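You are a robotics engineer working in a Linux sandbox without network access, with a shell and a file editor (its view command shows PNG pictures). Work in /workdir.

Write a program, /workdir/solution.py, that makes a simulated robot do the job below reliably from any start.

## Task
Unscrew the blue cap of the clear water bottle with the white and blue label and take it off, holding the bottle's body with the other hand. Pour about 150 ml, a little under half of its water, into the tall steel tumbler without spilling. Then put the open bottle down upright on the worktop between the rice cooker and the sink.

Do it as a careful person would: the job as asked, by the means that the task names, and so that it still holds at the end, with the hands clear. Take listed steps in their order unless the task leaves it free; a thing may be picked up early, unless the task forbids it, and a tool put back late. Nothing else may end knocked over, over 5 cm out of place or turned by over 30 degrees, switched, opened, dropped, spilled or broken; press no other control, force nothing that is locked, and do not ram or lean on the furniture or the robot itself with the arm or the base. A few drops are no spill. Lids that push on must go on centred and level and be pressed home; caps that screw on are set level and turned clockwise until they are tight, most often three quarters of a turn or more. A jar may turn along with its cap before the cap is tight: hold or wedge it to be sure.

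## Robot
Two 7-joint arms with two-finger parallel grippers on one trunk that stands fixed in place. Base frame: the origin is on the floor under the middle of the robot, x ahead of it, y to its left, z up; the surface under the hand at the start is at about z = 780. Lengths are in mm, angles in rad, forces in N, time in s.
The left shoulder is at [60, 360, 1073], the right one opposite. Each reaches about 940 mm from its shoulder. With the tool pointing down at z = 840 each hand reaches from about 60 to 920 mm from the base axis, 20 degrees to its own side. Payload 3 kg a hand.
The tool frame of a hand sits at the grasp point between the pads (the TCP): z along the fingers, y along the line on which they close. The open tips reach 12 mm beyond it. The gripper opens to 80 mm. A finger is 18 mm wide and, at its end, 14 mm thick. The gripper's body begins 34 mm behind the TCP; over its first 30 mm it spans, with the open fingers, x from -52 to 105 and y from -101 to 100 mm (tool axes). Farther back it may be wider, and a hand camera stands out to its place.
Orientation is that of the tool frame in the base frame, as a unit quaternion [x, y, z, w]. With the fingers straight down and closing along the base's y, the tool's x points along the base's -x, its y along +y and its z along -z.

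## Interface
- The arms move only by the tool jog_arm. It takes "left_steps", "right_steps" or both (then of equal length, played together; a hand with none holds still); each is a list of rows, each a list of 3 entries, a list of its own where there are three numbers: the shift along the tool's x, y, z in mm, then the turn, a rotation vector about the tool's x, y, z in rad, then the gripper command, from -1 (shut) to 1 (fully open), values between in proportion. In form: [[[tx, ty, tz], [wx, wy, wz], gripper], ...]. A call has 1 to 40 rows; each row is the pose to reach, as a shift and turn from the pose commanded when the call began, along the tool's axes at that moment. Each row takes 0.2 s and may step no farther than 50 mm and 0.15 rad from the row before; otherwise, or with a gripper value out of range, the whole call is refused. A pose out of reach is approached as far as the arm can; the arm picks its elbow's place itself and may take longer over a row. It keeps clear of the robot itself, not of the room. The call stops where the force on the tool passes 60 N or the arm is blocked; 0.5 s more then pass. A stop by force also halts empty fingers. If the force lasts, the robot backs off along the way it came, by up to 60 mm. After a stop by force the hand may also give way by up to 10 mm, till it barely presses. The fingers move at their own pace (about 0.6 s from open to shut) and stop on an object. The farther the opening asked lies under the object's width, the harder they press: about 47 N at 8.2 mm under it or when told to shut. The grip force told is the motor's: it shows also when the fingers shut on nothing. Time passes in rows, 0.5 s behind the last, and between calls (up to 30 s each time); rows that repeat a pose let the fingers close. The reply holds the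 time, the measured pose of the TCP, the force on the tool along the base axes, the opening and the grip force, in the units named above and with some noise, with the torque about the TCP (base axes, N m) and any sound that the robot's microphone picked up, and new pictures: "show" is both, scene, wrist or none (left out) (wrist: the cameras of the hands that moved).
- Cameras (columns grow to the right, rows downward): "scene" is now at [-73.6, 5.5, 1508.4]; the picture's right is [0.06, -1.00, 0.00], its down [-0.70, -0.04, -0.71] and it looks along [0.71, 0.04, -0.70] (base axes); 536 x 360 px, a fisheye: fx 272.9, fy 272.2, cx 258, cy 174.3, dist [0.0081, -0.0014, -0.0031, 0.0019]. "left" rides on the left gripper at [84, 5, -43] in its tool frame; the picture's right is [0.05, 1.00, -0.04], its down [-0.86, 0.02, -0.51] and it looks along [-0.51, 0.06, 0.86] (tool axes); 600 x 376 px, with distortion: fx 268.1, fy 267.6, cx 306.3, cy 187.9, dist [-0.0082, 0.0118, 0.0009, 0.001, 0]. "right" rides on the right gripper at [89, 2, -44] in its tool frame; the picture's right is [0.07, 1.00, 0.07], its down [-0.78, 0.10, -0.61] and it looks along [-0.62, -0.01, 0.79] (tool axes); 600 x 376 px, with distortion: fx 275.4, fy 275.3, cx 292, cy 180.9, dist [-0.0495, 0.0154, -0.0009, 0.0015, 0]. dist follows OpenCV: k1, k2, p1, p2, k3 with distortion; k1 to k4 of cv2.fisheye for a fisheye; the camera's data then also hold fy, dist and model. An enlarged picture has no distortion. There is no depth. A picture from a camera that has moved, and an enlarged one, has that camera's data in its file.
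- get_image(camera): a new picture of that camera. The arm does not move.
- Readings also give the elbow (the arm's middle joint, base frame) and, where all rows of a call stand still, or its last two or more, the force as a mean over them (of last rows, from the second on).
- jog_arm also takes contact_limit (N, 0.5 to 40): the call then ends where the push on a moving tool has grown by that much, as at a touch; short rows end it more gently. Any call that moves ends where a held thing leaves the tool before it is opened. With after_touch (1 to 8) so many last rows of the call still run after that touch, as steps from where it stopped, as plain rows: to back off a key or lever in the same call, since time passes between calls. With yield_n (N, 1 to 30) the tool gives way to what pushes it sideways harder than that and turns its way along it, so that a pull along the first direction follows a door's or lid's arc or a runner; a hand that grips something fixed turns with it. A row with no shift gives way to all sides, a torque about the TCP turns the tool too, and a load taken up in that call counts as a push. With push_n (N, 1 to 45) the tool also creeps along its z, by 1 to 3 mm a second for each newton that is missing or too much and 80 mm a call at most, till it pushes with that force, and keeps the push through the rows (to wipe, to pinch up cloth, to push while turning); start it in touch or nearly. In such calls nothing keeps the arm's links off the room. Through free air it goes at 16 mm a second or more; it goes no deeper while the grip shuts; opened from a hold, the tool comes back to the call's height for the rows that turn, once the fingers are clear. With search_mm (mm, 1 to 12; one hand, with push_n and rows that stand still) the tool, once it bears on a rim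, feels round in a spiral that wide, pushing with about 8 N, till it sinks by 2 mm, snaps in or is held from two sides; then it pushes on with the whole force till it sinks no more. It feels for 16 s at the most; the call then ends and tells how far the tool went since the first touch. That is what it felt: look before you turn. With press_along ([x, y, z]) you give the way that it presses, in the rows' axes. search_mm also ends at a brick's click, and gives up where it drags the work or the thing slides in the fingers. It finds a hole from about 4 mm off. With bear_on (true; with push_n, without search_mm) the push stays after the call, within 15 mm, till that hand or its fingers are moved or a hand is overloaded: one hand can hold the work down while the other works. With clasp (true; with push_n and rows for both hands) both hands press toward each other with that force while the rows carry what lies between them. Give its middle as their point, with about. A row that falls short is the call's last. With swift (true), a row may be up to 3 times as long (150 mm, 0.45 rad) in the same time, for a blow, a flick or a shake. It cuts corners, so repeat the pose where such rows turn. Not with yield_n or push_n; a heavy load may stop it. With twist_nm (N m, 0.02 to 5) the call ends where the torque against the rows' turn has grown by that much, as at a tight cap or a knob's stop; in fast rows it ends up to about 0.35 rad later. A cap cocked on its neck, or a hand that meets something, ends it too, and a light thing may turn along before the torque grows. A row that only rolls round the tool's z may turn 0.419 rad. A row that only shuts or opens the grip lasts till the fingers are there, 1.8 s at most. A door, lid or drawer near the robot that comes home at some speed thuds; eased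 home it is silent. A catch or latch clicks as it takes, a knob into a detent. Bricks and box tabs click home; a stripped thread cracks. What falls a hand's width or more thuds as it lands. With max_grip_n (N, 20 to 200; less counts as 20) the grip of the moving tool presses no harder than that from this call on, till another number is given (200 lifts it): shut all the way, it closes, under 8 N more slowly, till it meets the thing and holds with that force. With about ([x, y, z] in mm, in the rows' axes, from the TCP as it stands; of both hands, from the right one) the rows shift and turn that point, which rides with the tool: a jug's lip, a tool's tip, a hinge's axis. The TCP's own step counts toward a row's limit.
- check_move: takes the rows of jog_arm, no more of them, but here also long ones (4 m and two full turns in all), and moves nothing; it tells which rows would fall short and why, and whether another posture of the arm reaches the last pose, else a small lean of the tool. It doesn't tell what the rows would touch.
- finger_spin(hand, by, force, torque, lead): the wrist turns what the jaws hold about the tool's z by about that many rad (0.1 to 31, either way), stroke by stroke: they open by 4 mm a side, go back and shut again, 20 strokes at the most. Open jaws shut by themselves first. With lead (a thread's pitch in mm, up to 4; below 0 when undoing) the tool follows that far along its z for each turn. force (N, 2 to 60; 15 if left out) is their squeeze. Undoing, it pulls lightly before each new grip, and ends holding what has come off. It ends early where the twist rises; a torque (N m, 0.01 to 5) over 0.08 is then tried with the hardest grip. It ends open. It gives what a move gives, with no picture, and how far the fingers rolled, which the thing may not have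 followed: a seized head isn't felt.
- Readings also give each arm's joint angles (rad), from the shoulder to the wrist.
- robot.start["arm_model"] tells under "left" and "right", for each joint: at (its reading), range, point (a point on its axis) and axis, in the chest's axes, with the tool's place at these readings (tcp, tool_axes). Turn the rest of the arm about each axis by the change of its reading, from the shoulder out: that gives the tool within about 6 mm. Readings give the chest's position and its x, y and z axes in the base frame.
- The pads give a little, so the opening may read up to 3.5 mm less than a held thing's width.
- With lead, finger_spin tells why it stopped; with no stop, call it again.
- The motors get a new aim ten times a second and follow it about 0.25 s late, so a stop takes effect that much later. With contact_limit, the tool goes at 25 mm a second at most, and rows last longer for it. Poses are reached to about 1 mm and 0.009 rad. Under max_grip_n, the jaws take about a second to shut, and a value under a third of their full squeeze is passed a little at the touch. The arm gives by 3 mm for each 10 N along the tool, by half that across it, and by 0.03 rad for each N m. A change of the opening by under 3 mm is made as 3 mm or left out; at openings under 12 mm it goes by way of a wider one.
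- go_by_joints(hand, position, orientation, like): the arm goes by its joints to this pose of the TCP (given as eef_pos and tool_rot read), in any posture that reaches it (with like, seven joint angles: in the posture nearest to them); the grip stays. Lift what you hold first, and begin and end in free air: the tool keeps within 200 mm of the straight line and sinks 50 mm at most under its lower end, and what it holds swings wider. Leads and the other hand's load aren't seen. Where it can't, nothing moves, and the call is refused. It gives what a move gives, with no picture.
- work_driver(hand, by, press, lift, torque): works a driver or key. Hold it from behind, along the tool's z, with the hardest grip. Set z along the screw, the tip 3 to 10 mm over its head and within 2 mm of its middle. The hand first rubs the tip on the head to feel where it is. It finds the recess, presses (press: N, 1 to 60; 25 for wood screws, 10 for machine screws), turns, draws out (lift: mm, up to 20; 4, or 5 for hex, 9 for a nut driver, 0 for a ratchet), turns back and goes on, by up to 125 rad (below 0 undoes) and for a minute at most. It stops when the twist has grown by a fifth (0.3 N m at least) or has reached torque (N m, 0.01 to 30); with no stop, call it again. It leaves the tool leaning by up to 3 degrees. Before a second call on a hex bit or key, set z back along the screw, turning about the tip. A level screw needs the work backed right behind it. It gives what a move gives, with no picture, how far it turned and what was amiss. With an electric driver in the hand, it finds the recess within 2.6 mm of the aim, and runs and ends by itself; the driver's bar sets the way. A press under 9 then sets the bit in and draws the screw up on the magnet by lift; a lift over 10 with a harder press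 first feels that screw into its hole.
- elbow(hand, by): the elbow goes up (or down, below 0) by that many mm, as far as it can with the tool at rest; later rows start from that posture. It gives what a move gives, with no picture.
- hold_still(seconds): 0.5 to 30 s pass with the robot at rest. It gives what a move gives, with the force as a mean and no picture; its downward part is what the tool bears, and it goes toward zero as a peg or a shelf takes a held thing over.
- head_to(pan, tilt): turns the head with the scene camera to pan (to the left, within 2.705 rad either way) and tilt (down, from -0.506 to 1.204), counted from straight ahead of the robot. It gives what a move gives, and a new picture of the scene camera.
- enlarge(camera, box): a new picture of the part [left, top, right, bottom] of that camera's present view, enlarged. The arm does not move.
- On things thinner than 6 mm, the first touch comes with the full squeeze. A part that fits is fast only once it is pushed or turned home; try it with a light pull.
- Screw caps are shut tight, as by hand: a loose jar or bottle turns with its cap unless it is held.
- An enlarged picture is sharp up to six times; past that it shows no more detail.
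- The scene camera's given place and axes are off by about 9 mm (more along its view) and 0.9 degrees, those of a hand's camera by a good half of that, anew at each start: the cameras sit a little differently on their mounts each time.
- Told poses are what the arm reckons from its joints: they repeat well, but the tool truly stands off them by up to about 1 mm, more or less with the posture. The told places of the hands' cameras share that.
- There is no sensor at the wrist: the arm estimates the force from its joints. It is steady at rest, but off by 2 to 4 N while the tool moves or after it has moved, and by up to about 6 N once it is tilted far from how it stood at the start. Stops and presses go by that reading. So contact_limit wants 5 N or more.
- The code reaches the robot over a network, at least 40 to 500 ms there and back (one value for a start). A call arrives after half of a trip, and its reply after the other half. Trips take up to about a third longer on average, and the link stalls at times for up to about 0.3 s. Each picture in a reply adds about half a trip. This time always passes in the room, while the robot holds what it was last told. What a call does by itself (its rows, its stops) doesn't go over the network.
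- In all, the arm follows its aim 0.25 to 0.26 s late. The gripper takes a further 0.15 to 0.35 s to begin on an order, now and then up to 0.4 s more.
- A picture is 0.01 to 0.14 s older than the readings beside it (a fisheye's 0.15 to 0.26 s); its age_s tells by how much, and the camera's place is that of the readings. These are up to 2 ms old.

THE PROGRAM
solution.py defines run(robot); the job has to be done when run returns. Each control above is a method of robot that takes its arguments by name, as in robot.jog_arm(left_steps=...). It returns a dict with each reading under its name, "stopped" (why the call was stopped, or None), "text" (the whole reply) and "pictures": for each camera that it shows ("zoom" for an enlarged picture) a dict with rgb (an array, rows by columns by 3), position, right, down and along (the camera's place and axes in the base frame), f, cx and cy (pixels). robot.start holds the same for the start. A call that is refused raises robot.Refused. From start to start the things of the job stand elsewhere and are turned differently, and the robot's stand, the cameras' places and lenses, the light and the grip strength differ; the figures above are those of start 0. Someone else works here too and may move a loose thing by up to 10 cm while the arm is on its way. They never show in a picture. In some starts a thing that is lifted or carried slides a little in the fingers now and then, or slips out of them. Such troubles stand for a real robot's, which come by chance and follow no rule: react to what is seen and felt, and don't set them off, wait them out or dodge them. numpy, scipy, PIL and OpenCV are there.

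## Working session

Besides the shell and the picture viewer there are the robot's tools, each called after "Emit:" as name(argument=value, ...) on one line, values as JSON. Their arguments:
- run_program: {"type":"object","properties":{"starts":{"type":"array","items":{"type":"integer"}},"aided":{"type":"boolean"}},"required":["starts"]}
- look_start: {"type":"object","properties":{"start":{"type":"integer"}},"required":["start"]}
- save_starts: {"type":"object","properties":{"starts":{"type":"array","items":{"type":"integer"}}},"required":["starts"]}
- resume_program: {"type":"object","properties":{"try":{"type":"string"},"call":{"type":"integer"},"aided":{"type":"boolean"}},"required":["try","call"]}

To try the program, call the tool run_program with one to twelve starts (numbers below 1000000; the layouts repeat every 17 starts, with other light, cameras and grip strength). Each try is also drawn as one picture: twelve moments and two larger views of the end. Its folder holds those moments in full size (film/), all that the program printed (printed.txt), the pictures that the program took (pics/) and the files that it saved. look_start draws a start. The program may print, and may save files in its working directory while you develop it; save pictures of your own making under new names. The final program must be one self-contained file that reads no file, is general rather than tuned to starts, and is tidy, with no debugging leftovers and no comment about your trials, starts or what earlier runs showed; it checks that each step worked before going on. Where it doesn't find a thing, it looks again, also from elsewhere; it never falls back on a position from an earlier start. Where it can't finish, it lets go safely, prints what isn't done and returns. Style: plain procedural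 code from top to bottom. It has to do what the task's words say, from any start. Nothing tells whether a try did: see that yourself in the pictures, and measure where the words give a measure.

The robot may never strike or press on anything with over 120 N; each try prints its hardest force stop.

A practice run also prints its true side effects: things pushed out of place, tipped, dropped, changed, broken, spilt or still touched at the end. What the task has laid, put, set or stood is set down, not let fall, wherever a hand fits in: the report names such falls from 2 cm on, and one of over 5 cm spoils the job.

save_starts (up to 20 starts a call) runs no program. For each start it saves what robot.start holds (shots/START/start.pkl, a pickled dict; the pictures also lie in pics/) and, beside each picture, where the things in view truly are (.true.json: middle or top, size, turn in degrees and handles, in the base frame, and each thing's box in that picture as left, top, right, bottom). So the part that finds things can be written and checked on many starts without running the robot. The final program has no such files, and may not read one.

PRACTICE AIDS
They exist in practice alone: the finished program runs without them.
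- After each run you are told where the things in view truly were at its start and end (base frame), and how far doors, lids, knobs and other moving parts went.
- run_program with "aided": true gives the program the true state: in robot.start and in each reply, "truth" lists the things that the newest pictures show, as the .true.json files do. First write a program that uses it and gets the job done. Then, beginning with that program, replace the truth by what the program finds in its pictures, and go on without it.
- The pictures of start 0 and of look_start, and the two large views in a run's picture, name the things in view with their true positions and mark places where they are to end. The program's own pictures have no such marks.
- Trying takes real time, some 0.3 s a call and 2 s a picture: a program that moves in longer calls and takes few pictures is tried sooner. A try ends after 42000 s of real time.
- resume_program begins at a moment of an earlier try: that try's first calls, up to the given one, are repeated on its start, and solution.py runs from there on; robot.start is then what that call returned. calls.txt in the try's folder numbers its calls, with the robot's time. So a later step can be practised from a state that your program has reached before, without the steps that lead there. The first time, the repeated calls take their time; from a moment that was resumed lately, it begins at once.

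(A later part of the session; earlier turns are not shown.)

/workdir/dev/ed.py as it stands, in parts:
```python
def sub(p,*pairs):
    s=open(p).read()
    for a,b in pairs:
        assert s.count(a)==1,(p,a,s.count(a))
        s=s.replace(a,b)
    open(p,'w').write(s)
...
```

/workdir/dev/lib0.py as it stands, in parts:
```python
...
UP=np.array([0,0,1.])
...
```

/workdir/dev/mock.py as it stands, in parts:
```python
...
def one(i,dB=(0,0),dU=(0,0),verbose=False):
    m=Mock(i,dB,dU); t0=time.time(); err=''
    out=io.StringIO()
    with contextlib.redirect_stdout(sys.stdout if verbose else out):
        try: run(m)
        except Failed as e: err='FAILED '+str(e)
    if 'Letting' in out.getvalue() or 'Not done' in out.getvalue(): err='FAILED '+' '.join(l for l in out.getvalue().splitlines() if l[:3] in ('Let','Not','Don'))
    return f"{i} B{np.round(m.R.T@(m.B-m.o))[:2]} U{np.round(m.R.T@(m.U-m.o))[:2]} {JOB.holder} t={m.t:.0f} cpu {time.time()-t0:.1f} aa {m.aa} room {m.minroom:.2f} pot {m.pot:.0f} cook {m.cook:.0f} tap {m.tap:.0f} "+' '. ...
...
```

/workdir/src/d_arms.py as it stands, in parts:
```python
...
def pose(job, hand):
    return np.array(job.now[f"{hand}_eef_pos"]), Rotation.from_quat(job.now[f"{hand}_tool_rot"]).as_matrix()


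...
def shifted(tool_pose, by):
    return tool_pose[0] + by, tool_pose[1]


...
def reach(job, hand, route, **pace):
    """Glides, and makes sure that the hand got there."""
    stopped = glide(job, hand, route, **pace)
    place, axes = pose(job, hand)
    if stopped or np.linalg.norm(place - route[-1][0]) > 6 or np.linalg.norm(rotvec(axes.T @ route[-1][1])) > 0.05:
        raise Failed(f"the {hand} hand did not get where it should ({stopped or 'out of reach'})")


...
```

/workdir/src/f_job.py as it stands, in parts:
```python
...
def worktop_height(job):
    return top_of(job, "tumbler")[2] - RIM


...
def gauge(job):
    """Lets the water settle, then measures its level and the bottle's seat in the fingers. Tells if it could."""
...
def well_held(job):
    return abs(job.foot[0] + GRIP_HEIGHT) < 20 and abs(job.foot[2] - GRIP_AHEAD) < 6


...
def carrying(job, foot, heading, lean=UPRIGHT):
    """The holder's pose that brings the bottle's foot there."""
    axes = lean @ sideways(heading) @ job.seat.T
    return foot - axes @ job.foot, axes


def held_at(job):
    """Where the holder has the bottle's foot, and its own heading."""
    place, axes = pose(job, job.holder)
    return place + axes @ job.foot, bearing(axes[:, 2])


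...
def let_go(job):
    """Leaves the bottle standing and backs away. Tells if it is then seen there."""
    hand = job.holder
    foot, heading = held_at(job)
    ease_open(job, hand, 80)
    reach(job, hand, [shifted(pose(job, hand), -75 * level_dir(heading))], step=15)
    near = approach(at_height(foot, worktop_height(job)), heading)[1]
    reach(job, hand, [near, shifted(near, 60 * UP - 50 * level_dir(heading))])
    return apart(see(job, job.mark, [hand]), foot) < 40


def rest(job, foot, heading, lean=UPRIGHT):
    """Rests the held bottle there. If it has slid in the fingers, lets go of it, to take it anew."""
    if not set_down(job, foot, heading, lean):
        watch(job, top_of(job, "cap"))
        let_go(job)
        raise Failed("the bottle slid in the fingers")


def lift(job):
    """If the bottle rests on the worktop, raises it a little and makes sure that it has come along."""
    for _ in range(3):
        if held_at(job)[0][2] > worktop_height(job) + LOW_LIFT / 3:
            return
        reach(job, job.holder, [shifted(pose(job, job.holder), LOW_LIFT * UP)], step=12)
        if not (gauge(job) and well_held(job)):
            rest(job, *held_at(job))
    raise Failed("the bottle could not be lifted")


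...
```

```bash
cd /workdir && cat src/b_vision.py src/c_water.py src/e_look.py
```

```text
# ---------------------------------------------------------------- pictures

def camera_axes(pic):
    return np.stack([pic["right"], pic["down"], pic["along"]], 1)


def with_pose(pic, position, axes):
    return dict(pic, position=position, right=axes[:, 0], down=axes[:, 1], along=axes[:, 2])


def project(pic, points):
    x, y, z = np.moveaxis((points - pic["position"]) @ camera_axes(pic), -1, 0)
    k = pic.get("dist")
    if pic.get("model") == "fisheye":
        r = np.hypot(x, y) + 1e-9
        angle = np.arctan2(r, z)
        gain = angle * np.polyval([k[3], k[2], k[1], k[0], 1], angle ** 2) / r
        a, b = x * gain, y * gain
    else:
        a, b = x / np.maximum(z, 1e-3), y / np.maximum(z, 1e-3)
        if k is not None:
            a, b = np.clip(a, -3, 3), np.clip(b, -3, 3)
            r2 = np.minimum(a * a + b * b, 2.5)
            gain = np.polyval([k[4], k[1], k[0], 1], r2)
            a, b = (a * gain + 2 * k[2] * a * b + k[3] * (r2 + 2 * a * a),
                    b * gain + 2 * k[3] * a * b + k[2] * (r2 + 2 * b * b))
    return np.stack([pic["cx"] + pic["f"] * a, pic["cy"] + pic.get("fy", pic["f"]) * b], -1)


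def sample(image, uv):
    """Values at pixel places, NaN outside the picture."""
    return map_coordinates(image, [uv[..., 1], uv[..., 0]], order=1, cval=np.nan)


def shades(pic):
    """Lightness and a few hues, with the picture's pale parts taken as white."""
    rgb = cv2.GaussianBlur(np.asarray(pic["rgb"], np.float32), (0, 0), 0.6)
    flat = rgb[::3, ::3].reshape(-1, 3)
    paleness = flat.min(1)
    white = np.median(flat[paleness >= np.percentile(paleness, 65)], axis=0)
    r, g, b = np.moveaxis(rgb / np.maximum(white, 1), -1, 0)
    return {"light": (r + g + b) / 3,
            "blue": (b - r) / (b + r + 0.12),
            "wood": (r - g) / (r + g + 0.12),
            "green": (g - np.maximum(b, 0.9 * r)) / (g + b + 0.12)}


def probe(pic, image, places, offsets):
    """Values round each place, at offsets (to the side, toward the camera, up)."""
    toward = (pic["position"] - places) * [1, 1, 0]
    toward /= np.linalg.norm(toward, axis=1, keepdims=True) + 1e-9
    frames = np.stack([np.cross(UP, toward), toward, np.broadcast_to(UP, toward.shape)], 1)
    return sample(image, project(pic, places[:, None] + np.array(offsets, float) @ frames))


def likeness(pic, thing, tops, whole=False):
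    """How well the picture shows the thing with its top at each place; whole: label and all."""
    shade = shades(pic)
    if thing == "cap":
        inner = probe(pic, shade["blue"], tops, [(0, 0, -8), (9, 0, -8), (-9, 0, -8), (0, -8, -3), (0, 8, -13)])
        outer = probe(pic, shade["blue"], tops, [(25, 0, -8), (-25, 0, -8), (0, -23, 9), (18, -18, 5), (-18, -18, 5)])
        score = (inner.min(1) + inner.mean(1)) / 2 - np.maximum(outer.max(1), 0)
        if whole:
            band = probe(pic, shade["blue"], tops, [(0, 31, -168), (18, 25, -168), (-18, 25, -168)])
            label = probe(pic, shade["blue"], tops, [(0, 31, -112), (18, 25, -112), (-18, 25, -112)])
            score = np.minimum(score, 2.5 * (band.mean(1) - label.mean(1)))
    elif thing == "ring":
        inner = probe(pic, shade["blue"], tops, circle(15, -20.5, 12))
        outer = probe(pic, shade["blue"], tops, np.vstack([circle(27, -20.5, 8), [(0, 0, -20.5)]]))
        score = 1.5 * (inner.mean(1) - np.maximum(outer.max(1), 0))
    else:
        inner = probe(pic, shade["light"], tops, [(0, 0, 0), (36, 0, 0), (-36, 0, 0), (0, 32, 0), (0, -32, 0),
                                                  (25, 23, 0), (-25, 23, 0), (25, -23, 0), (-25, -23, 0)])
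        outer = probe(pic, shade["light"], tops, [(60, 0, 0), (-60, 0, 0), (0, -62, 3), (44, -44, 2), (-44, -44, 2)])
        body = probe(pic, shade["light"], tops, [(0, 49, -16), (30, 39, -18), (-30, 39, -18), (0, 48, -60),
                                                 (25, 40, -90), (-25, 40, -90), (0, 37, -150)])
        outer, body = (np.where(np.isnan(ring), body[:, :1], ring) for ring in (outer, body))
        dark = np.sort(inner, 1)[:, -3:].mean(1)
        around = np.minimum(np.median(outer, 1), body.min(1))
        score = (around - dark) / (around + dark + 0.2) - 1.5 * np.maximum(np.sort(body, 1)[:, -2] - 0.85, 0)
    return np.nan_to_num(score, nan=-1)


def spot(pic, thing, near, reach, whole=False):
    """The likeliest places of the thing's top within reach of a point at its height, best first."""
    steps = np.arange(-reach, reach + 1, 2 if reach < 300 else 6)
    tops = near + grid(steps, steps, [0])
    tops = tops[np.isfinite(sample(np.zeros(pic["rgb"].shape[:2]), project(pic, tops)))]
    if not len(tops):
        return []
    score = likeness(pic, thing, tops, whole)
    found = []
    while len(found) < 3 and score.max() > (0.18 if thing == "cap" else 0.1):
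        found.append(tops[score.argmax()])
        score[apart(tops, found[-1]) < 70] = -1
    return found


def fit_outline(pic, thing, top, lean):
    """The top's place at which the thing's outline lies on the picture's edges, or None."""
    shade = shades(pic)
    image = -0.5 * np.log(shade["light"] + 0.15) if thing == "tumbler" else np.maximum(shade["blue"], 0)
    model = np.vstack([circle(r, z, 72) for r, z in OUTLINES[thing]]) @ lean.T
    for window in (9, 4, 1.5):
        px = pic["f"] / ((top - pic["position"]) @ pic["along"])
        uv = project(pic, top + model)
        hull = cv2.convexHull(uv.astype(np.float32), returnPoints=False)[:, 0]
        uv = uv[hull]
        normal = (np.roll(uv, -1, 0) - np.roll(uv, 1, 0))[:, ::-1] * [1, -1]
        normal /= np.linalg.norm(normal, axis=1, keepdims=True) + 1e-9
        normal *= np.sign(((uv - uv.mean(0)) * normal).sum(1, keepdims=True))
        steps = np.arange(-window * px - 2, window * px + 2, 0.25)
        across = sample(image, uv[:, None] + steps[:, None] * normal[:, None])
        fall = np.nan_to_num(-gaussian_filter1d(across, 5, axis=1, order=1, mode="nearest"))
        edge = uv + steps[fall.argmax(1), None] * normal
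        clear = fall.max(1) > 0.004

        def miss(place):
            return ((project(pic, place + model[hull]) - edge) * normal).sum(1)[clear] / px

        if clear.mean() < 0.7:
            return None
        top = least_squares(miss, top, loss="cauchy", f_scale=window / 8).x
    return top if (np.abs(miss(top)) < 0.5 + 0.6 / px).sum() > 0.72 * len(hull) else None


def front_edge(pic, foot):
    """The worktop's frame, from the top of the wooden doors under its slab.

    Its origin is on the front edge next to the bottle's foot, x toward the wall, y to the left.
    """
    wood = np.clip(shades(pic)["wood"] / 0.2, 0, 1)
    along = np.arange(-400, 401, 20)
    best = (0, 0, 0)
    for headings in (np.arange(-90, 91, 2.0), np.arange(-2, 2.1, 0.25)):
        for heading in np.radians(headings) + best[1]:
            depths = np.arange(-420, 11, 3)
            points = foot + grid(depths, along, [-45]) @ turn(UP * heading).T
            rows = np.nan_to_num(sample(wood, project(pic, points))).reshape(len(depths), -1).mean(1)
            step = -gaussian_filter1d(rows, 3, order=1, mode="nearest") * 7.5
            best = max(best, (step.max(), heading, depths[step.argmax()]))
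    if best[0] < 0.25:
        return None
    return foot + level_dir(best[1]) * best[2], turn(UP * best[1])


def sink_middle(pic, edge):
    """Where along the front edge the dark basin lies, with pale worktop on both sides, or None."""
    origin, axes = edge
    along, depths = np.arange(-1200, 1201, 10), np.arange(190, 441, 25)
    light = sample(shades(pic)["light"], project(pic, origin + grid(depths, along, [0]) @ axes.T))
    light = light.reshape(len(depths), -1)
    basin = np.convolve((light < 0.66).mean(0), np.ones(37) / 37, "same")
    pale = np.convolve((light > 0.66).mean(0), np.ones(5) / 5, "same")
    score = basin + np.minimum(np.roll(pale, 25), np.roll(pale, -25)) / 2
    best = np.argmax(score - np.abs(along) / 1500)
    return along[best] if score[best] > 1.05 else None


def cooker_middle(pic, edge, sink):
    """Where along the front edge the rice cooker's green label lies, or None."""
    origin, axes = edge
    places = grid(np.arange(0, 351, 10), -np.sign(sink) * np.arange(250, 1301, 10), [95])
    shade = shades(pic)
    points = origin + places @ axes.T
    label = probe(pic, shade["green"], points, grid([-14, 0, 14], [0], [-9, 9]))
    around = probe(pic, shade["green"], points, [(75, 0, 0), (-75, 0, 0), (0, 0, 70), (0, 0, -70)])
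    score = np.nan_to_num(label.mean(1) - np.nan_to_num(around).max(1), nan=-1)
    return places[score.argmax(), 1] if score.max() > 0.1 else None




# ---------------------------------------------------------------- the water

def round_circles(pic, image, centres, radius, out, span):
    """Values just outside level circles as seen from above, up to span degrees from their far side."""
    angles = np.radians(np.arange(-span, span + 1, 4))
    offsets = np.stack([(radius + out) * np.sin(angles), -(radius + out) * np.cos(angles), out * np.cos(angles)], 1)
    return probe(pic, image, np.atleast_2d(centres), offsets)


def best_centre(score, centres):
    best = minimize(lambda c: -score(c)[0], centres[0], method="Nelder-Mead",
                    options={"initial_simplex": centres[score(centres).argmax()] + np.eye(4, 3), "xatol": 0.05})
    return best.x, -best.fun


def water_line(pic, foot):
    """From the holder's camera: a point on the bottle's axis, its height in the bottle and the water's.

    The point is the middle of the label's orange line or, where water covers that, of the water's
    surface; then the heights are None. Gives None if no bottle stands near that foot.
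    """
    shade = shades(pic)

    def step(hue, centres, radius, one, other, span):
        return np.nan_to_num(round_circles(pic, shade[hue], centres, radius, one, span)
                             - round_circles(pic, shade[hue], centres, radius, other, span))

    def orange(centres):
        return np.minimum(*[step("blue", centres, BODY_R, out, 0, 104) for out in (-1.5, 1.5)]).mean(1)

    def surface(centres):
        return np.clip(step("wood", centres, WATER_R, 0.7, -0.7, 176), -0.03, 0.06).mean(1)

    shifts = np.arange(-14, 15, 1.75)
    line, line_score = best_centre(orange, foot + grid(shifts, shifts, ORANGE_LINE + np.arange(-25, 9, 1.25)))
    water, water_score = best_centre(surface, foot + grid(shifts, shifts, np.arange(100, 146, 1.5)))
    print("   water_line", (line - foot).round(1), round(line_score, 3), (water - foot).round(1), round(water_score, 3))  # DEV
    if line_score < 0.06:
        return (water, None, None) if water_score > 0.018 else None
    depths = np.arange(3, 85, 0.25)
    shine = np.median(step("light", line - depths[:, None] * UP, WATER_R, -0.5, 0.5, 88), axis=1)
    print("   depth", depths[shine.argmax()], shine.max().round(3), np.sort(shine[np.abs(depths - depths[shine.argmax()]) > 4])[-1].round(3))  # DEV
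    return line, ORANGE_LINE, ORANGE_LINE - depths[shine.argmax()]


def volume(tilt, head):
    """What the tilted bottle holds with the water's surface that high above its lip."""
    heights = np.arange(1.5, MOUTH)
    radii = np.interp(heights, *BOTTLE.T) - WALL
    chord = (np.asarray(head)[..., None] + (MOUTH - heights) * np.cos(tilt)) / np.sin(tilt) - radii[-1]
    c = np.clip(chord / radii, -1, 1)
    return (radii ** 2 * (np.pi - np.arccos(c) + c * np.sqrt(1 - c * c))).sum(-1) / 1000


def content(level):
    """What the upright bottle holds at that level."""
    return volume(0.02, level - MOUTH)


def outflow(ml, tilts):
    """What runs out while the bottle passes through these tilts, one a row."""
    heads = np.arange(-8, 30, 2.0)
    left = ml
    for tilt in tilts:
        head = np.interp(left, volume(tilt, heads), heads)
        left -= ROW_S * FLOW_GAIN * max(head + FLOW_HEAD, 0) ** FLOW_POWER
    return ml - left


def pouring_tilts(ml, wanted):
    """Tilts, one a row, that let that much run out in a steady stream and then cut it off."""
    first = brentq(lambda tilt: volume(tilt, 0) - ml, 0.5, 1.7)
    rows = int(np.clip(12 + wanted / 9, 16, 29))

    def tilts(last):
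        return np.r_[first + np.radians([-6, -4, -2, -0.5]), np.linspace(first + 0.015, last, rows - 4), [last] * 4,
                     np.linspace(last, first - np.radians(10), 8)[1:]]

    return tilts(brentq(lambda last: outflow(ml, tilts(last)) - wanted, first, 1.75, xtol=1e-3))


# ---------------------------------------------------------------- keeping track of the things

def top_of(job, thing):
    return job.beliefs[0][1][SLOT[thing]].copy()


def foot_of_bottle(job):
    return top_of(job, "cap") - CAP_TOP * UP


def corrected(job, camera, pic):
    shift, twist = job.beliefs[0][1][SLOT[camera]].reshape(2, 3)
    return with_pose(pic, pic["position"] + camera_axes(pic) @ shift, camera_axes(pic) @ turn(twist))


def picture(job, camera):
    return corrected(job, camera, act(job, "get_image", camera=camera)["pictures"][camera])


def close_up(job, camera, pic, point, radius):
    middle, half = project(pic, point), 1.15 * pic["f"] * radius / ((point - pic["position"]) @ pic["along"])
    size = np.array(pic["rgb"].shape[1::-1])
    box = np.r_[np.clip(middle - half, 0, size - 16), np.clip(middle + half, 16, size)]
    return corrected(job, camera, act(job, "enlarge", camera=camera, box=box.astype(int).tolist())["pictures"]["zoom"])


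def weigh_in(job, camera, pic, thing, top):
    """A Kalman step for each belief, twice: as if the thing had stayed, and as if it had been moved."""
    ray = top - pic["position"]
    seen = np.zeros((3, 24))
    seen[:, SLOT[camera]] = np.hstack([-camera_axes(pic), skew(ray) @ camera_axes(pic)])
    told = top + seen @ job.beliefs[0][1]
    seen[:, SLOT[thing]] = np.eye(3)
    noise = (0.7 + np.linalg.norm(ray) / 800) ** 2 * np.eye(3) + 0.012 ** 2 * np.outer(ray, ray)
    beliefs = []
    for odds, mean, spread in job.beliefs:
        for doubt, moved in ((0, 0), (3, 60)):
            wider = spread.copy()
            wider[SLOT[thing], SLOT[thing]] += np.diag([moved ** 2, moved ** 2, 0])
            miss, scatter = told - seen @ mean, seen @ wider @ seen.T + noise
            gain = wider @ seen.T @ np.linalg.inv(scatter)
            surprise = (miss @ np.linalg.solve(scatter, miss) + np.linalg.slogdet(scatter)[1]) / 2
            beliefs.append((odds - doubt - surprise, mean + gain @ miss, wider - gain @ scatter @ gain.T))
    job.beliefs = sorted(beliefs, key=lambda belief: -belief[0])[:12]


def expect_bottle(job, top, error):
    """Tells the filter where the hand has brought the bottle's top."""
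    for _, mean, spread in job.beliefs:
        mean[SLOT["cap"]] = top
        spread[SLOT["cap"]] = spread[:, SLOT["cap"]] = 0
        spread[SLOT["cap"], SLOT["cap"]] = np.diag([error ** 2, error ** 2, 4])


def look(job, camera, thing, lean=UPRIGHT):
    """Looks for the thing round where it is expected. Gives its top as now believed, or None if not seen."""
    pic = picture(job, camera)
    unknown = job.beliefs[0][2][SLOT[thing], SLOT[thing]][0, 0] > 300 ** 2
    for guess in spot(pic, thing, top_of(job, thing), 950 if unknown else 150, whole=unknown):
        zoom = close_up(job, camera, pic, guess - 8 * UP, 80 if thing == "tumbler" else 48)
        top = fit_outline(zoom, thing, guess, lean)
        report(job, camera, thing, guess, top)  # DEV
        if top is not None and np.linalg.norm(top - guess) < 18 + 0.08 * np.linalg.norm(guess - pic["position"]):
            weigh_in(job, camera, pic, thing, top)
            report(job, "   ->", thing, guess, top_of(job, thing))  # DEV
            return top_of(job, thing)
    print("   look", camera, thing, "not seen")  # DEV
    return None


def vantage_points(job):
    """Names one camera after another, turning free wrists and the head in between."""
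    yield from ("scene", "left", "right")
    for hand in OUTWARD:
        if not job.held[hand] and pose(job, hand)[1][2, 2] < -0.7:
            for angle in (-0.7, -0.7, -0.7, 2.9, -0.8):
                roll(job, hand, OUTWARD[hand] * angle)
                yield hand
    for pan in (0.7, -0.7, 0):
        act(job, "head_to", pan=pan, tilt=0.65)
        yield "scene"


def search(job, name, finder):
    for camera in vantage_points(job):
        found = finder(camera)
        if found is not None:
            return found
    raise Failed(f"the {name} was not found")


def see(job, thing, cameras=()):
    """The thing's top, after a look with each of these cameras or, if none shows it, a search."""
    if all([look(job, camera, thing) is None for camera in cameras]):
        search(job, "open bottle" if thing == "ring" else thing, lambda camera: look(job, camera, thing))
    return top_of(job, thing)


def watch(job, target):
    """Brings the helper high up on its own side, with its camera on the target."""
    hand, shoulder = job.helper, job.arms[job.helper].points[0]

    def route(aside, short):
        way = level_dir(bearing(target - shoulder) + OUTWARD[hand] * aside)
        place = at_height(shoulder + way * (min(apart(target, shoulder), 780) - short), job.edge[0][2] + 400)
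        heading = bearing(target - place)
        lean = np.clip(np.arctan2(apart(target, place) + 80, place[2] + 40 - target[2]) - 0.7, 0, 0.6)
        return [(place, tipped(heading, -lean) @ downward(heading))]

    options = grid([0.4, 0.55, 0.7], [110, 180, 250])
    crowding = [max(280 - apart(route(*option)[0][0], top_of(job, "cap")), 0) / 200 for option in options]
    glide(job, hand, route(*choose(job, hand, "watch", options, route, options @ [0.5, 0.0005] + crowding, least=-np.inf)))
```

```bash
cd /workdir && cat dev/mock.py dev/build.py dev/devtail.py dev/ed.py dev/lg.py
```

```text
import sys,os,time,io,contextlib,collections; sys.path.insert(0,'/workdir/dev')
from common import load,wframe
exec(''.join(open(f'/workdir/src/{n}.py').read() for n in 'a_head b_vision c_water d_arms e_look f_job'.split()))
np.set_printoptions(precision=2,suppress=True,linewidth=220)
DRY=False
class Mock:
    class Refused(Exception): pass
    def __init__(s,i,dB=(0,0),dU=(0,0),late=False):
        s.start,t=load(i); s.o,s.R=wframe(t)
        s.B=np.array(t['water bottle']['centre'])+UP*108; s.U=np.array(t['steel tumbler']['centre'])+UP*95
        s.dB,s.dU=s.R@[*dB,0],s.R@[*dU,0]
        s.arms={h:arm_of(s.start,h) for h in OUTWARD}; s.q={h:np.array([s.start[h+'_joint angles']]) for h in OUTWARD}
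        s.w={h:80. for h in OUTWARD}; s.t=0; s.minroom=9; s.pot=999; s.cook=999; s.tap=999
    def reply(s,stopped=None,text=''):
        r={'stopped':stopped,'text':text,'time':s.t}
        for h in OUTWARD:
            p,R,_,_=forward(s.arms[h],s.q[h]); r[h+'_eef_pos']=p[0]; r[h+'_tool_rot']=Rotation.from_matrix(R[0]).as_quat(); r[h+'_joint angles']=s.q[h][0]; r[h+'_grip_width']=s.w[h]
        return r
    def jog_arm(s,contact_limit=None,max_grip_n=None,**k):
        (key,rows),=k.items(); h=key.split('_')[0]; p,R,_,_=forward(s.arms[h],s.q[h]); p,R=p[0],R[0]
        assert len(rows)<=40; last=(np.zeros(3),np.eye(3)); s.t+=.8
        for d,w,g in rows:
            assert np.linalg.norm(d-last[0])<=50; dw=rotvec(last[1].T@turn(w)); assert np.linalg.norm(dw)<=(.15 if np.linalg.norm(dw[:2])>1e-6 else .419); last=(np.array(d),turn(w))
            if contact_limit and (R@d)[2]<-14.5: return s.reply('touch')
            s.q[h],room=follow(s.arms[h],s.q[h],(p+R@d)[None],(R@turn(w))[None],6); s.t+=.2; s.minroom=min(s.minroom,room[0])
            s.arm2()
            c,r=balls(s.arms[h],s.q[h]); c=(c[0]-s.o)@s.R
            cyl=lambda x,y,rad,top:(np.hypot(np.maximum(apart(c,np.array([x,y,0]))-rad,0),np.maximum(c[:,2]-top,0))-r).min()
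            s.pot=min(s.pot,cyl(290,150,125,115)); s.cook=min(s.cook,cyl(30,560,160,300)); s.tap=min(s.tap,cyl(250,-640,100,340))
        s.w[h]=max(40*(g+1),60.6 if abs(R[2,2])<.5 or s.w[h]==60.6 else 32)
        return s.reply()
    def arm2(s):
        a,r=balls(s.arms['left'],s.q['left']); b,_=balls(s.arms['right'],s.q['right'])
        d=(np.linalg.norm(a[0][:,None]-b[0],axis=-1)-r-r[:,None]).min()
        s.aa=min(getattr(s,'aa',(999,0)),(round(d),round(s.t)))
    def go_by_joints(s,hand,position,orientation,like):
        s.B=s.B+s.dB; s.U=s.U+s.dU; s.dB=s.dU=0
        s.q[hand],_=follow(s.arms[hand],np.array([like]),np.array([position]),Rotation.from_quat(orientation).as_matrix()[None],10); s.t+=3.2; return s.reply()
    def hold_still(s,seconds): s.t+=seconds; return s.reply()
    def finger_spin(s,hand,**k):
        for x in np.arange(-3.5,2,.4): s.q[hand][0,6]=x; s.arm2()
        s.q[hand][0,6]=-3.4 if hand=='right' else 1.8; s.w[hand]=32; s.t+=24; return s.reply('come off','come off')
def look(job,camera,thing,lean=None):
    m=job.robot; mean=job.beliefs[0][1]
    if thing=='tumbler': mean[SLOT[thing]]=m.U
    elif job.full is None: mean[SLOT[thing]]=m.B
    m.t+=.6
    return top_of(job,thing)
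def picture(job,camera): return job
def blue_at_fingers(job,hand): return np.random.rand(300)<.5
def front_edge(job,foot):
    m=job.robot; w=m.R.T@(foot-m.o); m.y0=w[1]; return m.o+m.R@[-190,w[1],0],m.R
def sink_middle(job,e): return -625-job.robot.y0
def cooker_middle(job,e,k): return 480-job.robot.y0
def water_line(job,foot):
    return (foot+UP*130,None,None) if not getattr(job,'did',0) else (foot+UP*119,119,75)
_pt=pouring_tilts
def pouring_tilts(a,b): JOB.did=1; return _pt(a,b)
_begin=begin
def begin(r):
    global JOB; JOB=_begin(r); return JOB
def one(i,dB=(0,0),dU=(0,0),verbose=False):
    m=Mock(i,dB,dU); t0=time.time(); err=''
    out=io.StringIO()
    with contextlib.redirect_stdout(sys.stdout if verbose else out):
        try: run(m)
        except Failed as e: err='FAILED '+str(e)
    if 'Letting' in out.getvalue() or 'Not done' in out.getvalue(): err='FAILED '+' '.join(l for l in out.getvalue().splitlines() if l[:3] in ('Let','Not','Don'))
    return f"{i} B{np.round(m.R.T@(m.B-m.o))[:2]} U{np.round(m.R.T@(m.U-m.o))[:2]} {JOB.holder} t={m.t:.0f} cpu {time.time()-t0:.1f} aa {m.aa} room {m.minroom:.2f} pot {m.pot:.0f} cook {m.cook:.0f} tap {m.tap:.0f} "+' '.join(f"{p.split()[0]}:{e:.2f}{np.round(o,2).tolist() if p[:2] in ('sw','se','po','st','br') else ''}" for p,e,o in JOB.log)+' '+err
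if __name__=='__main__':
    if len(sys.argv)==1:
        for i in range(17): print(one(i),flush=True)
    else:
        rng=np.random.default_rng(int(sys.argv[1]))
        for k in range(int(sys.argv[2])):
            i=k%17; m=Mock(i)
            while True:
                d=level_dir(rng.uniform(0,7))[:2]*rng.uniform(60,100); which=rng.integers(2); dB,dU=(d,0*d) if which else (0*d,d)
                b=m.R.T@(m.B-m.o)+[*dB,0]; u=m.R.T@(m.U-m.o)+[*dU,0]
                if b[0]>-155 and (b[1]>-360 or b[0]<-110) and apart(b,u)>110 and apart(u,np.array([290,150,0]))>180: break
            print(one(i,dB,dU),flush=True)
import sys,re
mode=sys.argv[1]
s=''.join(open(f'/workdir/src/{n}.py').read() for n in 'a_head b_vision c_water d_arms e_look f_job'.split())
if mode=='final': s=''.join(l for l in s.splitlines(True) if not l.rstrip().endswith('# DEV'))
else: s+=open('/workdir/dev/devtail.py').read()+f'\nDRY = {mode=="dry"}\n'
open('/workdir/solution.py','w').write(s)
print(len(s.splitlines()),'lines')


np.set_printoptions(precision=2, suppress=True, linewidth=220)
TRUTH = {}
def report(job, camera, thing, guess, top):
    name = "steel tumbler" if thing == "tumbler" else "water bottle"
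    t = TRUTH.get(name)
    ref = np.zeros(3) if t is None else np.array(t["centre"]) + UP * (95 if thing == "tumbler" else 108)
    if thing == "cap" and "water bottle cap" in TRUTH: ref = np.array(TRUTH["water bottle cap"]["centre"]) + 8 * UP
    sd = np.sqrt(np.diag(job.beliefs[0][2]))[SLOT[thing]]
    if camera.startswith(" "): print("         -> err", (top - ref).round(1), "sd", sd.round(1))
    else: print("   look", camera, thing, "guess", (guess - ref).round(0), "fit", None if top is None else (top - ref).round(1))

class Spy:
    def __init__(self, robot):
        self.robot, self.start, self.Refused, self.n = robot, robot.start, robot.Refused, 0
        self.note(robot.start)
    def note(self, r):
        for t in r.get("truth", []):
            old = TRUTH.get(t["name"])
            TRUTH[t["name"]] = t
            if "centre" in t and (old is None or np.abs(np.array(old["centre"]) - t["centre"]).max() > 0.5 or old.get("tilt") != t.get("tilt")):
                print("      TRUTH", t["name"], t["centre"], "tilt", t.get("tilt"), "yaw", t.get("yaw"))
    def __getattr__(self, name):
        def f(**a):
            import time
            self.n += 1; t0 = time.time()
            r = getattr(self.robot, name)(**a)
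            if name not in ("get_image", "enlarge"):
                h = a.get("hand") or ("right" if "right_steps" in a else "left")
                extra = [l for l in r["text"].split("\n") if not l.startswith(("left_", "right_", "chest", "head pan", "time", "truth", "left joints", "right joints", "taken"))]
                print("#%d %s %s rows %d t=%s real %.0f" % (self.n, name, h, len(a.get(h + "_steps", [])), r.get("time"), time.time() - t0), r.get(h + "_eef_pos"), "q", np.array(r.get(h + "_joint angles")), "F", r.get(h + "_contact_force"), "w", r.get(h + "_grip_width"), r.get(h + "_gripper_force"), extra or "")
            self.note(r)
            return r
        return f
_run = run
MEAS = []
_weigh_in = weigh_in
def weigh_in(job, camera, pic, thing, top):
    import copy
    MEAS.append(dict(camera=camera, thing=thing, top=top, position=pic["position"], axes=camera_axes(pic), slot=job.beliefs[0][1][SLOT[camera]].copy(), truth=copy.deepcopy(TRUTH)))
    _weigh_in(job, camera, pic, thing, top)
def run(robot):
    import pickle
    import contextlib
    with open("log.txt", "w", buffering=1) as log:
        try:
            with contextlib.redirect_stdout(log): _run(Spy(robot))
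        finally: pickle.dump(MEAS, open("meas.pkl", "wb"))
    print("".join(l for l in open("log.txt") if l.startswith(("Done", "Not done", "Letting"))))
def sub(p,*pairs):
    s=open(p).read()
    for a,b in pairs:
        assert s.count(a)==1,(p,a,s.count(a))
        s=s.replace(a,b)
    open(p,'w').write(s)
def between(p,a,b,new):
    s=open(p).read(); i=s.index(a); j=s.index(b,i) if b else len(s)
    open(p,'w').write(s[:i]+new+s[j:])
import sys,re,os
d=sys.argv[1]; a=int(sys.argv[2]) if len(sys.argv)>2 else 0; b=int(sys.argv[3]) if len(sys.argv)>3 else 999
f=f'/workdir/runs/{d}/log.txt'
if not os.path.exists(f): f=f'/workdir/runs/{d}/printed.txt'
n=0
for l in open(f):
    m=re.match(r'#(\d+)',l)
    if m: n=int(m.group(1))
    if a<=n<=b and not re.search('soup pot|cupboard|cook lever|dish cloth|cooker lid',l):
        l=re.sub(r' q \[[^\]]*\]','',l) if '-q' not in sys.argv else l
        l=re.sub(r'real \d+ ','',l); l=re.sub(r'the force on the tool changed.*','touch',l); l=l.replace('TRUTH water ','T ').replace('.0,',',').replace('.0]',']')
        print(' '.join(l.split())[:230])
```

```bash
cd /workdir && cat > /tmp/t1.py <<'E'
import sys; sys.argv=['x']
exec(open('/workdir/dev/mock.py').read().split("if __name__")[0])
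print(one(1,verbose=True))
E
python3 /tmp/t1.py; python3 dev/lg.py $(ls runs | grep 015 | grep 120) | grep -v "look\|-> err\|water_line\|depth" | head -150
```

```text
   between [array([465., 328., 774.]), array([-73., 886., 774.])]
   choose watch [  0.4 110. ] ease 0.50 best 0.50
   swing_in [1.05 0.5 ] 0.5 0.5 [ 0.56  0.59 -0.33  2.37 -1.55  1.39 -0.21]
   choose grip the bottle [0.] ease 0.50 best 0.50
   held [-80.    0.    2.5] squint [ 0.  0. -0.] level 130.0 ml 361
   gauge [-80.   -0.    2.5] seat [0. 0. 0.] level 130.0 poured 0
   choose bring the bottle nearer [60.   -0.21  0.45  0.7 ] ease 0.46 best 0.50
   gauge [-80.    0.    2.5] seat [ 0.  0. -0.] level 130.0 poured 0
   choose set the cap down [150.     0.69   0.     0.  ] ease -1.00 best -1.00
   gauge [-62.7  43.2  10.8] seat [  0.    0.  -32.5] level 130.0 poured 0
   gauge [-61.4 -16.6  19.1] seat [ 0.   0.  14.8] level 130.0 poured 0
   choose watch [  0.4 110. ] ease 0.50 best 0.50
Letting go: the bottle slid in the fingers.
   choose set the cap down [150.     0.69   0.     0.  ] ease -1.00 best -1.00
   choose set the cap down [150.     0.69   0.     0.  ] ease -1.00 best -1.00
   choose watch [  0.4 110. ] ease 0.50 best 0.50
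   choose grip the bottle [0.6] ease 0.47 best 0.47
   held [-80.    0.    2.5] squint [ 0.  0. -0.] level 130.0 ml 361
   choose set the cap down [150.     0.69   0.     0.  ] ease -1.00 best -1.00
   gauge [-80.   -0.    2.5] seat [0. 0. 0.] level 130.0 poured 0
   choose stand the bottle down [150.    0.5   1.2] ease 0.50 best 0.50
   gauge [-80.   -0.    2.5] seat [0. 0. 0.] level 130.0 poured 0
   choose set the cap down [60.   -0.21  0.2   0.  ] ease 0.31 best 0.36
   cling 151 0.4105960264900662
   choose watch [  0.4 110. ] ease 0.50 best 0.50
   gauge [-80.   -0.    2.5] seat [0. 0. 0.] level 130.0 poured 0
   choose pour [1.05 1.25] ease 0.42 best 0.45
   gauge [-80.   -0.    2.5] seat [0. 0. 0.] level 130.0 poured 0
   tilts [71.3, 73.3, 75.3, 76.8, 78.1, 78.6, 79.1, 79.6, 80.1, 80.6, 81.1, 81.6, 82.1, 82.6, 83.1, 83.6, 84.1, 84.6, 85.1, 85.6, 86.1, 86.6, 87.1, 87.6, 88.1, 88.6, 89.1, 89.6, 89.6, 89.6, 89.6, 89.6, 86.4, 83.2, 80.0, 76.8, 73.7, 70.5, 67.3] caution 1.7999999999999998 extra 0.0
   gauge [-80.   -0.    2.5] seat [0. 0. 0.] level 75.0 poured 156
   choose stand the bottle down [190.    0.5   1.2] ease 0.50 best 0.50
   gauge [-80.    0.    2.5] seat [ 0.  0. -0.] level 75.0 poured 156
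Done: poured about 156 ml.
1 B[ -46. -310.] U[ 255. -116.] left t=186 cpu 3.1 aa (-4, 88) room 0.25 pot 145 cook 400 tap 217 watch:0.50 swing:0.50[1.05, 0.5] grip:0.50 bring:0.46[60.0, -0.21, 0.45, 0.7] set:-1.00[150.0, 0.69, 0.0, 0.0] watch:0.50 set:-1.00[150.0, 0.69, 0.0, 0.0] set:-1.00[150.0, 0.69, 0.0, 0.0] watch:0.50 grip:0.47 set:-1.00[150.0, 0.69, 0.0, 0.0] stand:0.50[150.0, 0.5, 1.2] set:0.31[60.0, -0.21, 0.2, 0.0] watch:0.50 pour:0.42[1.05, 1.25] stand:0.50[190.0, 0.5, 1.2] 
T bottle [530, 468, 878] tilt 0 yaw 75.0
TRUTH steel tumbler [612, 816, 869] tilt 0 yaw 159.0
T bottle cap [530, 468, 978] tilt 0 yaw 75.0
#15 jog_arm left rows 3 t=6.9 [357.7, 429.8, 1261.9] F [-1.1, 1.3, 0.9] w 80.0 0.0
#17 jog_arm left rows 3 t=8.7 [357.9, 429.5, 1261.8] F [1.1, 0.9, 0] w 80.0 0.0
#19 jog_arm left rows 13 t=12.5 [511, 458.4, 1100.2] F [-1.3, 0.5, 0.7] w 80.0 0.2
#23 jog_arm left rows 5 t=15.4 [510.9, 458.6, 1100.3] F [0, 0.1, 0.5] w 80.0 0.1
#28 jog_arm left rows 6 t=18.9 [511.2, 458.6, 1100.7] F [-0.4, 0.5, 2] w 80.0 0.2
choose watch [ 0.4 110. ] ease 0.50 best 0.50
#32 jog_arm right rows 14 t=23.8 [591.9, 48.7, 1178.3] F [-0.4, -1.3, -1] w 80.0 0.1
swing_in [1.05 0.5 ] 0.5 0.5 [ 0.56 0.58 -0.33 2.37 -1.55 1.39 -0.22]
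#33 go_by_joints left rows 0 t=26.5 [485.8, 324, 1127.5] F [5.7, -1.1, 2.5] w 80.0 0.0
choose grip the bottle [0.] ease 0.50 best 0.50
#42 jog_arm left rows 6 t=31.6 [504.5, 387.3, 973.9] F [6.9, -2.4, 2.1] w 80.0 0.1
#45 jog_arm left rows 4 t=34.0 [508.5, 395.8, 853.8] F [6.3, -1.9, 2.4] w 80.0 0.0
#48 jog_arm left rows 5 t=36.5 [528.8, 464.6, 854.3] F [5.4, -3.2, 1.4] w 80.0 0.1
#50 jog_arm left rows 2 t=39.3 [528.8, 464.7, 854.3] F [5.1, -3.2, 1.3] w 58.9 27.0
held [-80.5 -0. 3.2] squint [ 0. -0.1 1.5] level 131.0 ml 364
choose bring the bottle nearer [ 1. 200. 0.45] ease 0.47 best 0.50
#52 jog_arm left rows 19 t=44.5 [600.6, 262.6, 883.6] F [7.2, -1.9, -1.5] w 58.9 27.5
T bottle [604, 263, 908] tilt 0 yaw 18.0
T bottle cap [604, 263, 1007] tilt 0 yaw 18.0
#53 hold_still left rows 0 t=46.2 [600.6, 262.7, 883.8] F [7.3, -2, -1.4] w 58.9 26.7
T bottle cap [603, 263, 1007] tilt 0 yaw 18.0
gauge [-80.3 -0.2 2.7] seat [0. 0. 0.1] level 131.0 poured 0
#55 jog_arm left rows 3 t=48.2 [593.1, 253.4, 870.7] F [7, -2.2, -0.9] w 58.9 26.8
T bottle [594, 251, 895] tilt 9 yaw 18.0
T bottle cap [583, 240, 993] tilt 9 yaw 18.0
#56 jog_arm left rows 12 t=50.6 [593.7, 253.3, 856.2] F [6.3, -0.7, -0.3] w 58.9 27.0 ["stopped in row 8 (left hand): touch
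T bottle [595, 251, 880] tilt 9 yaw 17.0
T bottle cap [584, 240, 979] tilt 9 yaw 17.0
#57 jog_arm right rows 6 t=54.1 [574.8, 229.6, 1060.7] F [-0.1, -0.4, -2.2] w 80.0 0.1
T bottle cap [584, 239, 979] tilt 9 yaw 17.0
#60 jog_arm right rows 6 t=56.9 [575, 229.9, 1061.3] F [0.6, -0.8, -0.7] w 80.0 0.1
T bottle [594, 251, 880] tilt 9 yaw 17.0
#63 jog_arm right rows 5 t=59.8 [583.2, 238.1, 985.5] F [-1, -0.2, -0.5] w 52.1 0.1
#64 finger_spin right rows 0 t=83.7 [582.2, 237.5, 994.8] F [-0.3, -0.3, -1.8] w 31.9 27.2 ['the left forearm leant on something, up to 5 N', 'fingers rolled: -6.615', 'strokes: 3', 'stopped: it has come off its thread and is stil
T bottle [594, 251, 881] tilt 9 yaw 18.0
T bottle cap [583, 238, 987] tilt 9 yaw 34.0
#65 jog_arm right rows 6 t=85.7 [574.6, 228.5, 1069.1] F [0.4, 0.4, -1.1] w 31.9 26.8
T bottle cap [575, 229, 1061] tilt 9 yaw 34.0
#66 jog_arm right rows 10 t=88.4 [574.9, 228.9, 1069.2] F [0.2, -1.1, -2.1] w 31.9 27.2
T bottle cap [576, 230, 1061] tilt 7 yaw -158.0
choose set the cap down [0.71 0. 0. ] ease -1.00 best -1.00
choose watch [ 0.4 250. ] ease 0.50 best 0.50
#67 jog_arm right rows 8 t=90.9 [451.7, -4.6, 1179] F [0.8, -0.5, -2] w 31.9 27.2
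T bottle cap [453, 0, 1173] tilt 33 yaw -150.0
choose pour [1.2 1.25] ease 0.40 best 0.42
#70 jog_arm left rows 24 t=97.4 [474.4, 616.7, 1064.5] F [5, -2.2, -2] w 58.9 26.5
T bottle [473, 620, 1088] tilt 0 yaw 111.0
#71 hold_still left rows 0 t=99.1 [475, 617, 1063.9] F [5.5, -1.7, -2.9] w 58.9 27.0
T bottle [474, 620, 1088] tilt 0 yaw 110.0
gauge [-80.3 0.3 2.9] seat [ 0. 0. -0.2] level 131.0 poured 0
#79 head_to left rows 0 t=103.7 [475, 617, 1063.9] F [5.5, -1.8, -2.9] w 58.9 27.0
#81 head_to left rows 0 t=106.5 [475, 617, 1063.9] F [5.5, -1.7, -2.9] w 58.9 26.7
#83 head_to left rows 0 t=108.8 [475, 617, 1063.9] F [5.5, -1.7, -2.9] w 58.9 26.9
Letting go: the tumbler was not found.
choose set the cap down [-0.17 0.2 0. ] ease 0.39 best 0.47
#85 jog_arm right rows 14 t=113.2 [613, 250, 805.9] F [-0.1, -0.2, -2.1] w 31.9 27.9
T bottle cap [614, 251, 798] tilt 10 yaw -176.0
#86 jog_arm right rows 12 t=115.6 [614.6, 249.8, 792.6] F [-1.7, -0.2, 0.1] w 31.9 26.7 ["stopped in row 8 (right hand): touch
T bottle cap [616, 251, 785] tilt 10 yaw -176.0
#87 jog_arm right rows 2 t=116.9 [614.7, 249.8, 792.5] F [-1.5, -0.3, 0] w 51.8 0.0
T bottle cap [617, 253, 782] tilt 0 yaw -177.0
#88 jog_arm right rows 1 t=117.9 [614.7, 249.8, 796.3] F [-0.7, 0.4, 0.5] w 51.8 0.1
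#89 jog_arm right rows 2 t=119.6 [614.8, 249.9, 796.3] F [-0.8, 0.5, 0.8] w 79.7 0.1
#90 jog_arm right rows 3 t=121.0 [609.3, 244.5, 836] F [-1.4, -0.2, -1] w 79.7 0.1
cap_at_pads [-0.01 -0.01 -0.01 -0.02 -0.01 -0.01 -0.01 -0.01 -0.01 -0.01 -0.01 -0.02 -0.01 -0.01 -0.01 -0.01 -0.01 -0.01 -0.01 -0.01 -0.01 -0.01 -0.01 -0. -0.01]
#92 jog_arm right rows 4 t=123.1 [593, 224, 969.6] F [-0.1, -1.3, -1.2] w 79.7 0.0
choose stand the bottle down [190. 0.5 1.2] ease 0.50 best 0.50
#94 jog_arm left rows 13 t=126.8 [349.9, 723.1, 898.7] F [6.3, -2.3, -2.6] w 58.9 26.8
T bottle [349, 726, 923] tilt 0 yaw 123.0
#95 hold_still left rows 0 t=128.6 [349.8, 723.4, 898.7] F [6.3, -2.4, -3.9] w 58.9 26.4
T bottle [348, 726, 923] tilt 0 yaw 123.0
gauge [-80.3 0.3 2.6] seat [ 0. 0. -0.2] level 131.0 poured 0
#97 jog_arm left rows 3 t=130.8 [349.5, 723, 868.4] F [5.1, -0.2, -1.3] w 58.9 26.6
T bottle [348, 726, 892] tilt 0 yaw 123.0
#98 jog_arm left rows 12 t=133.2 [349.3, 723.2, 854.5] F [4.8, -0.2, -2.1] w 58.9 27.0 ["stopped in row 8 (left hand): touch
T bottle [348, 726, 878] tilt 0 yaw 123.0
#99 jog_arm left rows 15 t=138.3 [349.3, 723.3, 854.7] F [5.4, -1, 2.6] w 80.0 0.1
#100 jog_arm left rows 6 t=140.3 [387.3, 658.7, 854.6] F [5.4, -1.2, 1.1] w 80.0 0.0
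#101 jog_arm left rows 5 t=142.2 [416.5, 609.3, 1033.5] F [5.7, -0.7, 1.6] w 80.0 0.1
choose watch [ 0.4 110. ] ease 0.50 best 0.50
#104 jog_arm right rows 8 t=145.4 [469.8, 170.2, 1178.5] F [-0.3, -1.6, -1.4] w 79.7 0.2
choose grip the bottle [0.] ease 0.50 best 0.50
#110 jog_arm left rows 8 t=149.8 [390.3, 653.1, 974.6] F [5.9, 0.5, 0.5] w 80.0 0.2
#113 jog_arm left rows 4 t=152.1 [385.3, 661.9, 853.5] F [6.4, -0.9, 2] w 80.0 0.0
#115 jog_arm left rows 5 t=154.3 [349.2, 724.5, 854.5] F [5.3, -2.1, 2.5] w 80.0 0.0
#117 jog_arm left rows 2 t=157.0 [349.2, 724.3, 854.6] F [4.7, -1.7, 3] w 58.9 27.2
T bottle [348, 727, 878] tilt 0 yaw 123.0
held [-80.5 -0. 2.7] squint [ 0. -0.3 0.7] level 130.8 ml 364
choose watch [ 0.4 110. ] ease 0.50 best 0.50
#119 jog_arm right rows 4 t=159.2 [558.1, 88, 1179.3] F [0.9, -0.9, -0.9] w 79.7 0.1
choose pour [1.05 1.25] ease 0.42 best 0.50
#122 jog_arm left rows 12 t=163.2 [447.4, 640.3, 1064.9] F [4.7, -2.7, -2] w 58.9 26.9
T bottle [447, 643, 1089] tilt 0 yaw 102.0
#123 hold_still left rows 0 t=164.9 [447.5, 640.1, 1064] F [5.1, -2.6, -1.9] w 58.9 27.5
T bottle [447, 643, 1088] tilt 0 yaw 102.0
gauge [-80.3 -0.3 3. ] seat [0. 0. 0.2] level 130.8 poured 1
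#128 jog_arm left rows 10 t=169.5 [464.7, 735.4, 1005.4] F [3.1, -2.6, -3.5] w 58.9 26.7
T bottle [480, 747, 1020] tilt 50 yaw 107.0
tilts [71.1, 73.1, 75.1, 76.6, 78, 78.5, 79, 79.5, 80, 80.5, 81, 81.5, 82, 82.5, 83, 83.5, 84, 84.5, 85, 85.5, 86, 86.5, 87, 87.5, 88, 88.5, 89, 89.5, 89.5, 89.5, 89.5, 89.5, 86.3, 83.1, 79.9, 76.7, 73.5, 70.3, 67.1] caution 1.799
#131 jog_arm left rows 5 t=172.3 [485, 747.3, 970.3] F [4.1, -1.3, -3.5] w 58.9 26.9
T bottle [503, 760, 979] tilt 68 yaw 113.0
#132 jog_arm left rows 39 t=180.9 [482.7, 745.6, 973.2] F [2.7, -0.5, -2] w 58.9 26.6
T bottle [501, 758, 982] tilt 67 yaw 112.0
#133 jog_arm left rows 14 t=184.4 [448.7, 641.6, 1063.9] F [5.3, -1.9, 0.7] w 58.9 26.4
T bottle [448, 644, 1088] tilt 0 yaw 102.0
#134 hold_still left rows 0 t=186.2 [448.6, 641.9, 1063.9] F [5.4, -1.9, 0.8] w 58.9 27.3
T bottle [448, 645, 1088] tilt 0 yaw 102.0
gauge [-82.4 -0.5 4.8] seat [0. 0. 0.4] level 80.0 poured 144
choose stand the bottle down [190. 0.5 1.2] ease 0.50 best 0.50
#138 jog_arm left rows 12 t=191.0 [350, 720.8, 900.3] F [5.2, -1.2, -0.5] w 58.9 26.5
T bottle [349, 723, 924] tilt 0 yaw 123.0
#139 hold_still left rows 0 t=192.8 [350.2, 720.9, 900.7] F [4.2, -1.4, -1] w 58.9 26.4
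gauge [-82.5 -0.8 4.8] seat [0. 0. 0.6] level 79.8 poured 145
#141 jog_arm left rows 3 t=194.8 [350.7, 721.3, 870.6] F [4.2, -0.5, -0.5] w 58.9 26.8
T bottle [349, 724, 895] tilt 1 yaw 123.0
#142 jog_arm left rows 12 t=197.2 [350.6, 721.6, 854.6] F [4.8, -1.9, 2.1] w 58.9 26.9 ["stopped in row 8 (left hand): touch
T bottle [349, 724, 878] tilt 1 yaw 123.0
#143 jog_arm left rows 15 t=202.2 [350.8, 721.7, 854.6] F [4.6, -2, 2.6] w 80.0 0.0
T bottle [351, 724, 878] tilt 0 yaw 123.0
#144 jog_arm left rows 6 t=204.1 [388, 656.8, 855] F [4.8, -2.2, 1.1] w 80.0 0.0
#145 jog_arm left rows 5 t=205.9 [417, 609.1, 1033] F [4.1, -0.6, 0.6] w 80.0 0.2
Done: poured about 145 ml.
```

```bash
cd /workdir && python3 - <<'E'
import sys; sys.path.insert(0,'dev')
from ed import *
sub('src/f_job.py',('''        if held_at(job)[0][2] > worktop_height(job) + LOW_LIFT / 3:
            return
        reach(job, job.holder, [shifted(pose(job, job.holder), LOW_LIFT * UP)], step=12)
        if not (gauge(job) and well_held(job)):
            rest(job, *held_at(job))
''','''        foot, heading = held_at(job)
        if foot[2] > worktop_height(job) + LOW_LIFT / 3:
            return
        reach(job, job.holder, [carrying(job, foot + LOW_LIFT * UP, heading)], step=12, swing=0.06)
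        if not (gauge(job) and well_held(job)):
            rest(job, foot, heading)
'''))
E
python3 /tmp/t1.py
```

```text
   between [array([465., 328., 774.]), array([-73., 886., 774.])]
   choose watch [  0.4 110. ] ease 0.50 best 0.50
   swing_in [1.05 0.5 ] 0.5 0.5 [ 0.56  0.59 -0.33  2.37 -1.55  1.39 -0.21]
   choose grip the bottle [0.] ease 0.50 best 0.50
   held [-80.    0.    2.5] squint [ 0.  0. -0.] level 130.0 ml 361
   gauge [-80.   -0.    2.5] seat [0. 0. 0.] level 130.0 poured 0
   choose bring the bottle nearer [60.   -0.21  0.45  0.7 ] ease 0.46 best 0.50
   gauge [-80.    0.    2.5] seat [ 0.  0. -0.] level 130.0 poured 0
   choose set the cap down [150.     0.69   0.     0.  ] ease -1.00 best -1.00
   gauge [-80.    0.    2.5] seat [ 0.  0. -0.] level 130.0 poured 0
   choose stand the bottle down [150.    0.5   1.2] ease 0.37 best 0.37
   gauge [-80.   -0.    2.5] seat [0. 0. 0.] level 130.0 poured 0
   choose set the cap down [60.   -0.21  0.2   0.  ] ease 0.31 best 0.36
   cling 152 0.5328947368421053
   choose watch [  0.4 110. ] ease 0.50 best 0.50
   gauge [-80.   -0.    2.5] seat [0. 0. 0.] level 130.0 poured 0
   choose pour [1.05 1.25] ease 0.42 best 0.45
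   gauge [-80.   -0.    2.5] seat [0. 0. 0.] level 130.0 poured 0
   tilts [71.3, 73.3, 75.3, 76.8, 78.1, 78.6, 79.1, 79.6, 80.1, 80.6, 81.1, 81.6, 82.1, 82.6, 83.1, 83.6, 84.1, 84.6, 85.1, 85.6, 86.1, 86.6, 87.1, 87.6, 88.1, 88.6, 89.1, 89.6, 89.6, 89.6, 89.6, 89.6, 86.4, 83.2, 80.0, 76.8, 73.7, 70.5, 67.3] caution 1.7999999999999998 extra 0.0
   gauge [-80.    0.    2.5] seat [ 0.  0. -0.] level 75.0 poured 156
   choose stand the bottle down [190.    0.5   1.2] ease 0.50 best 0.50
   gauge [-80.    0.    2.5] seat [ 0.  0. -0.] level 75.0 poured 156
Done: poured about 156 ml.
1 B[ -46. -310.] U[ 255. -116.] left t=151 cpu 2.0 aa (2, 79) room 0.25 pot 145 cook 400 tap 217 watch:0.50 swing:0.50[1.05, 0.5] grip:0.50 bring:0.46[60.0, -0.21, 0.45, 0.7] set:-1.00[150.0, 0.69, 0.0, 0.0] stand:0.37[150.0, 0.5, 1.2] set:0.31[60.0, -0.21, 0.2, 0.0] watch:0.50 pour:0.42[1.05, 1.25] stand:0.50[190.0, 0.5, 1.2] 
```

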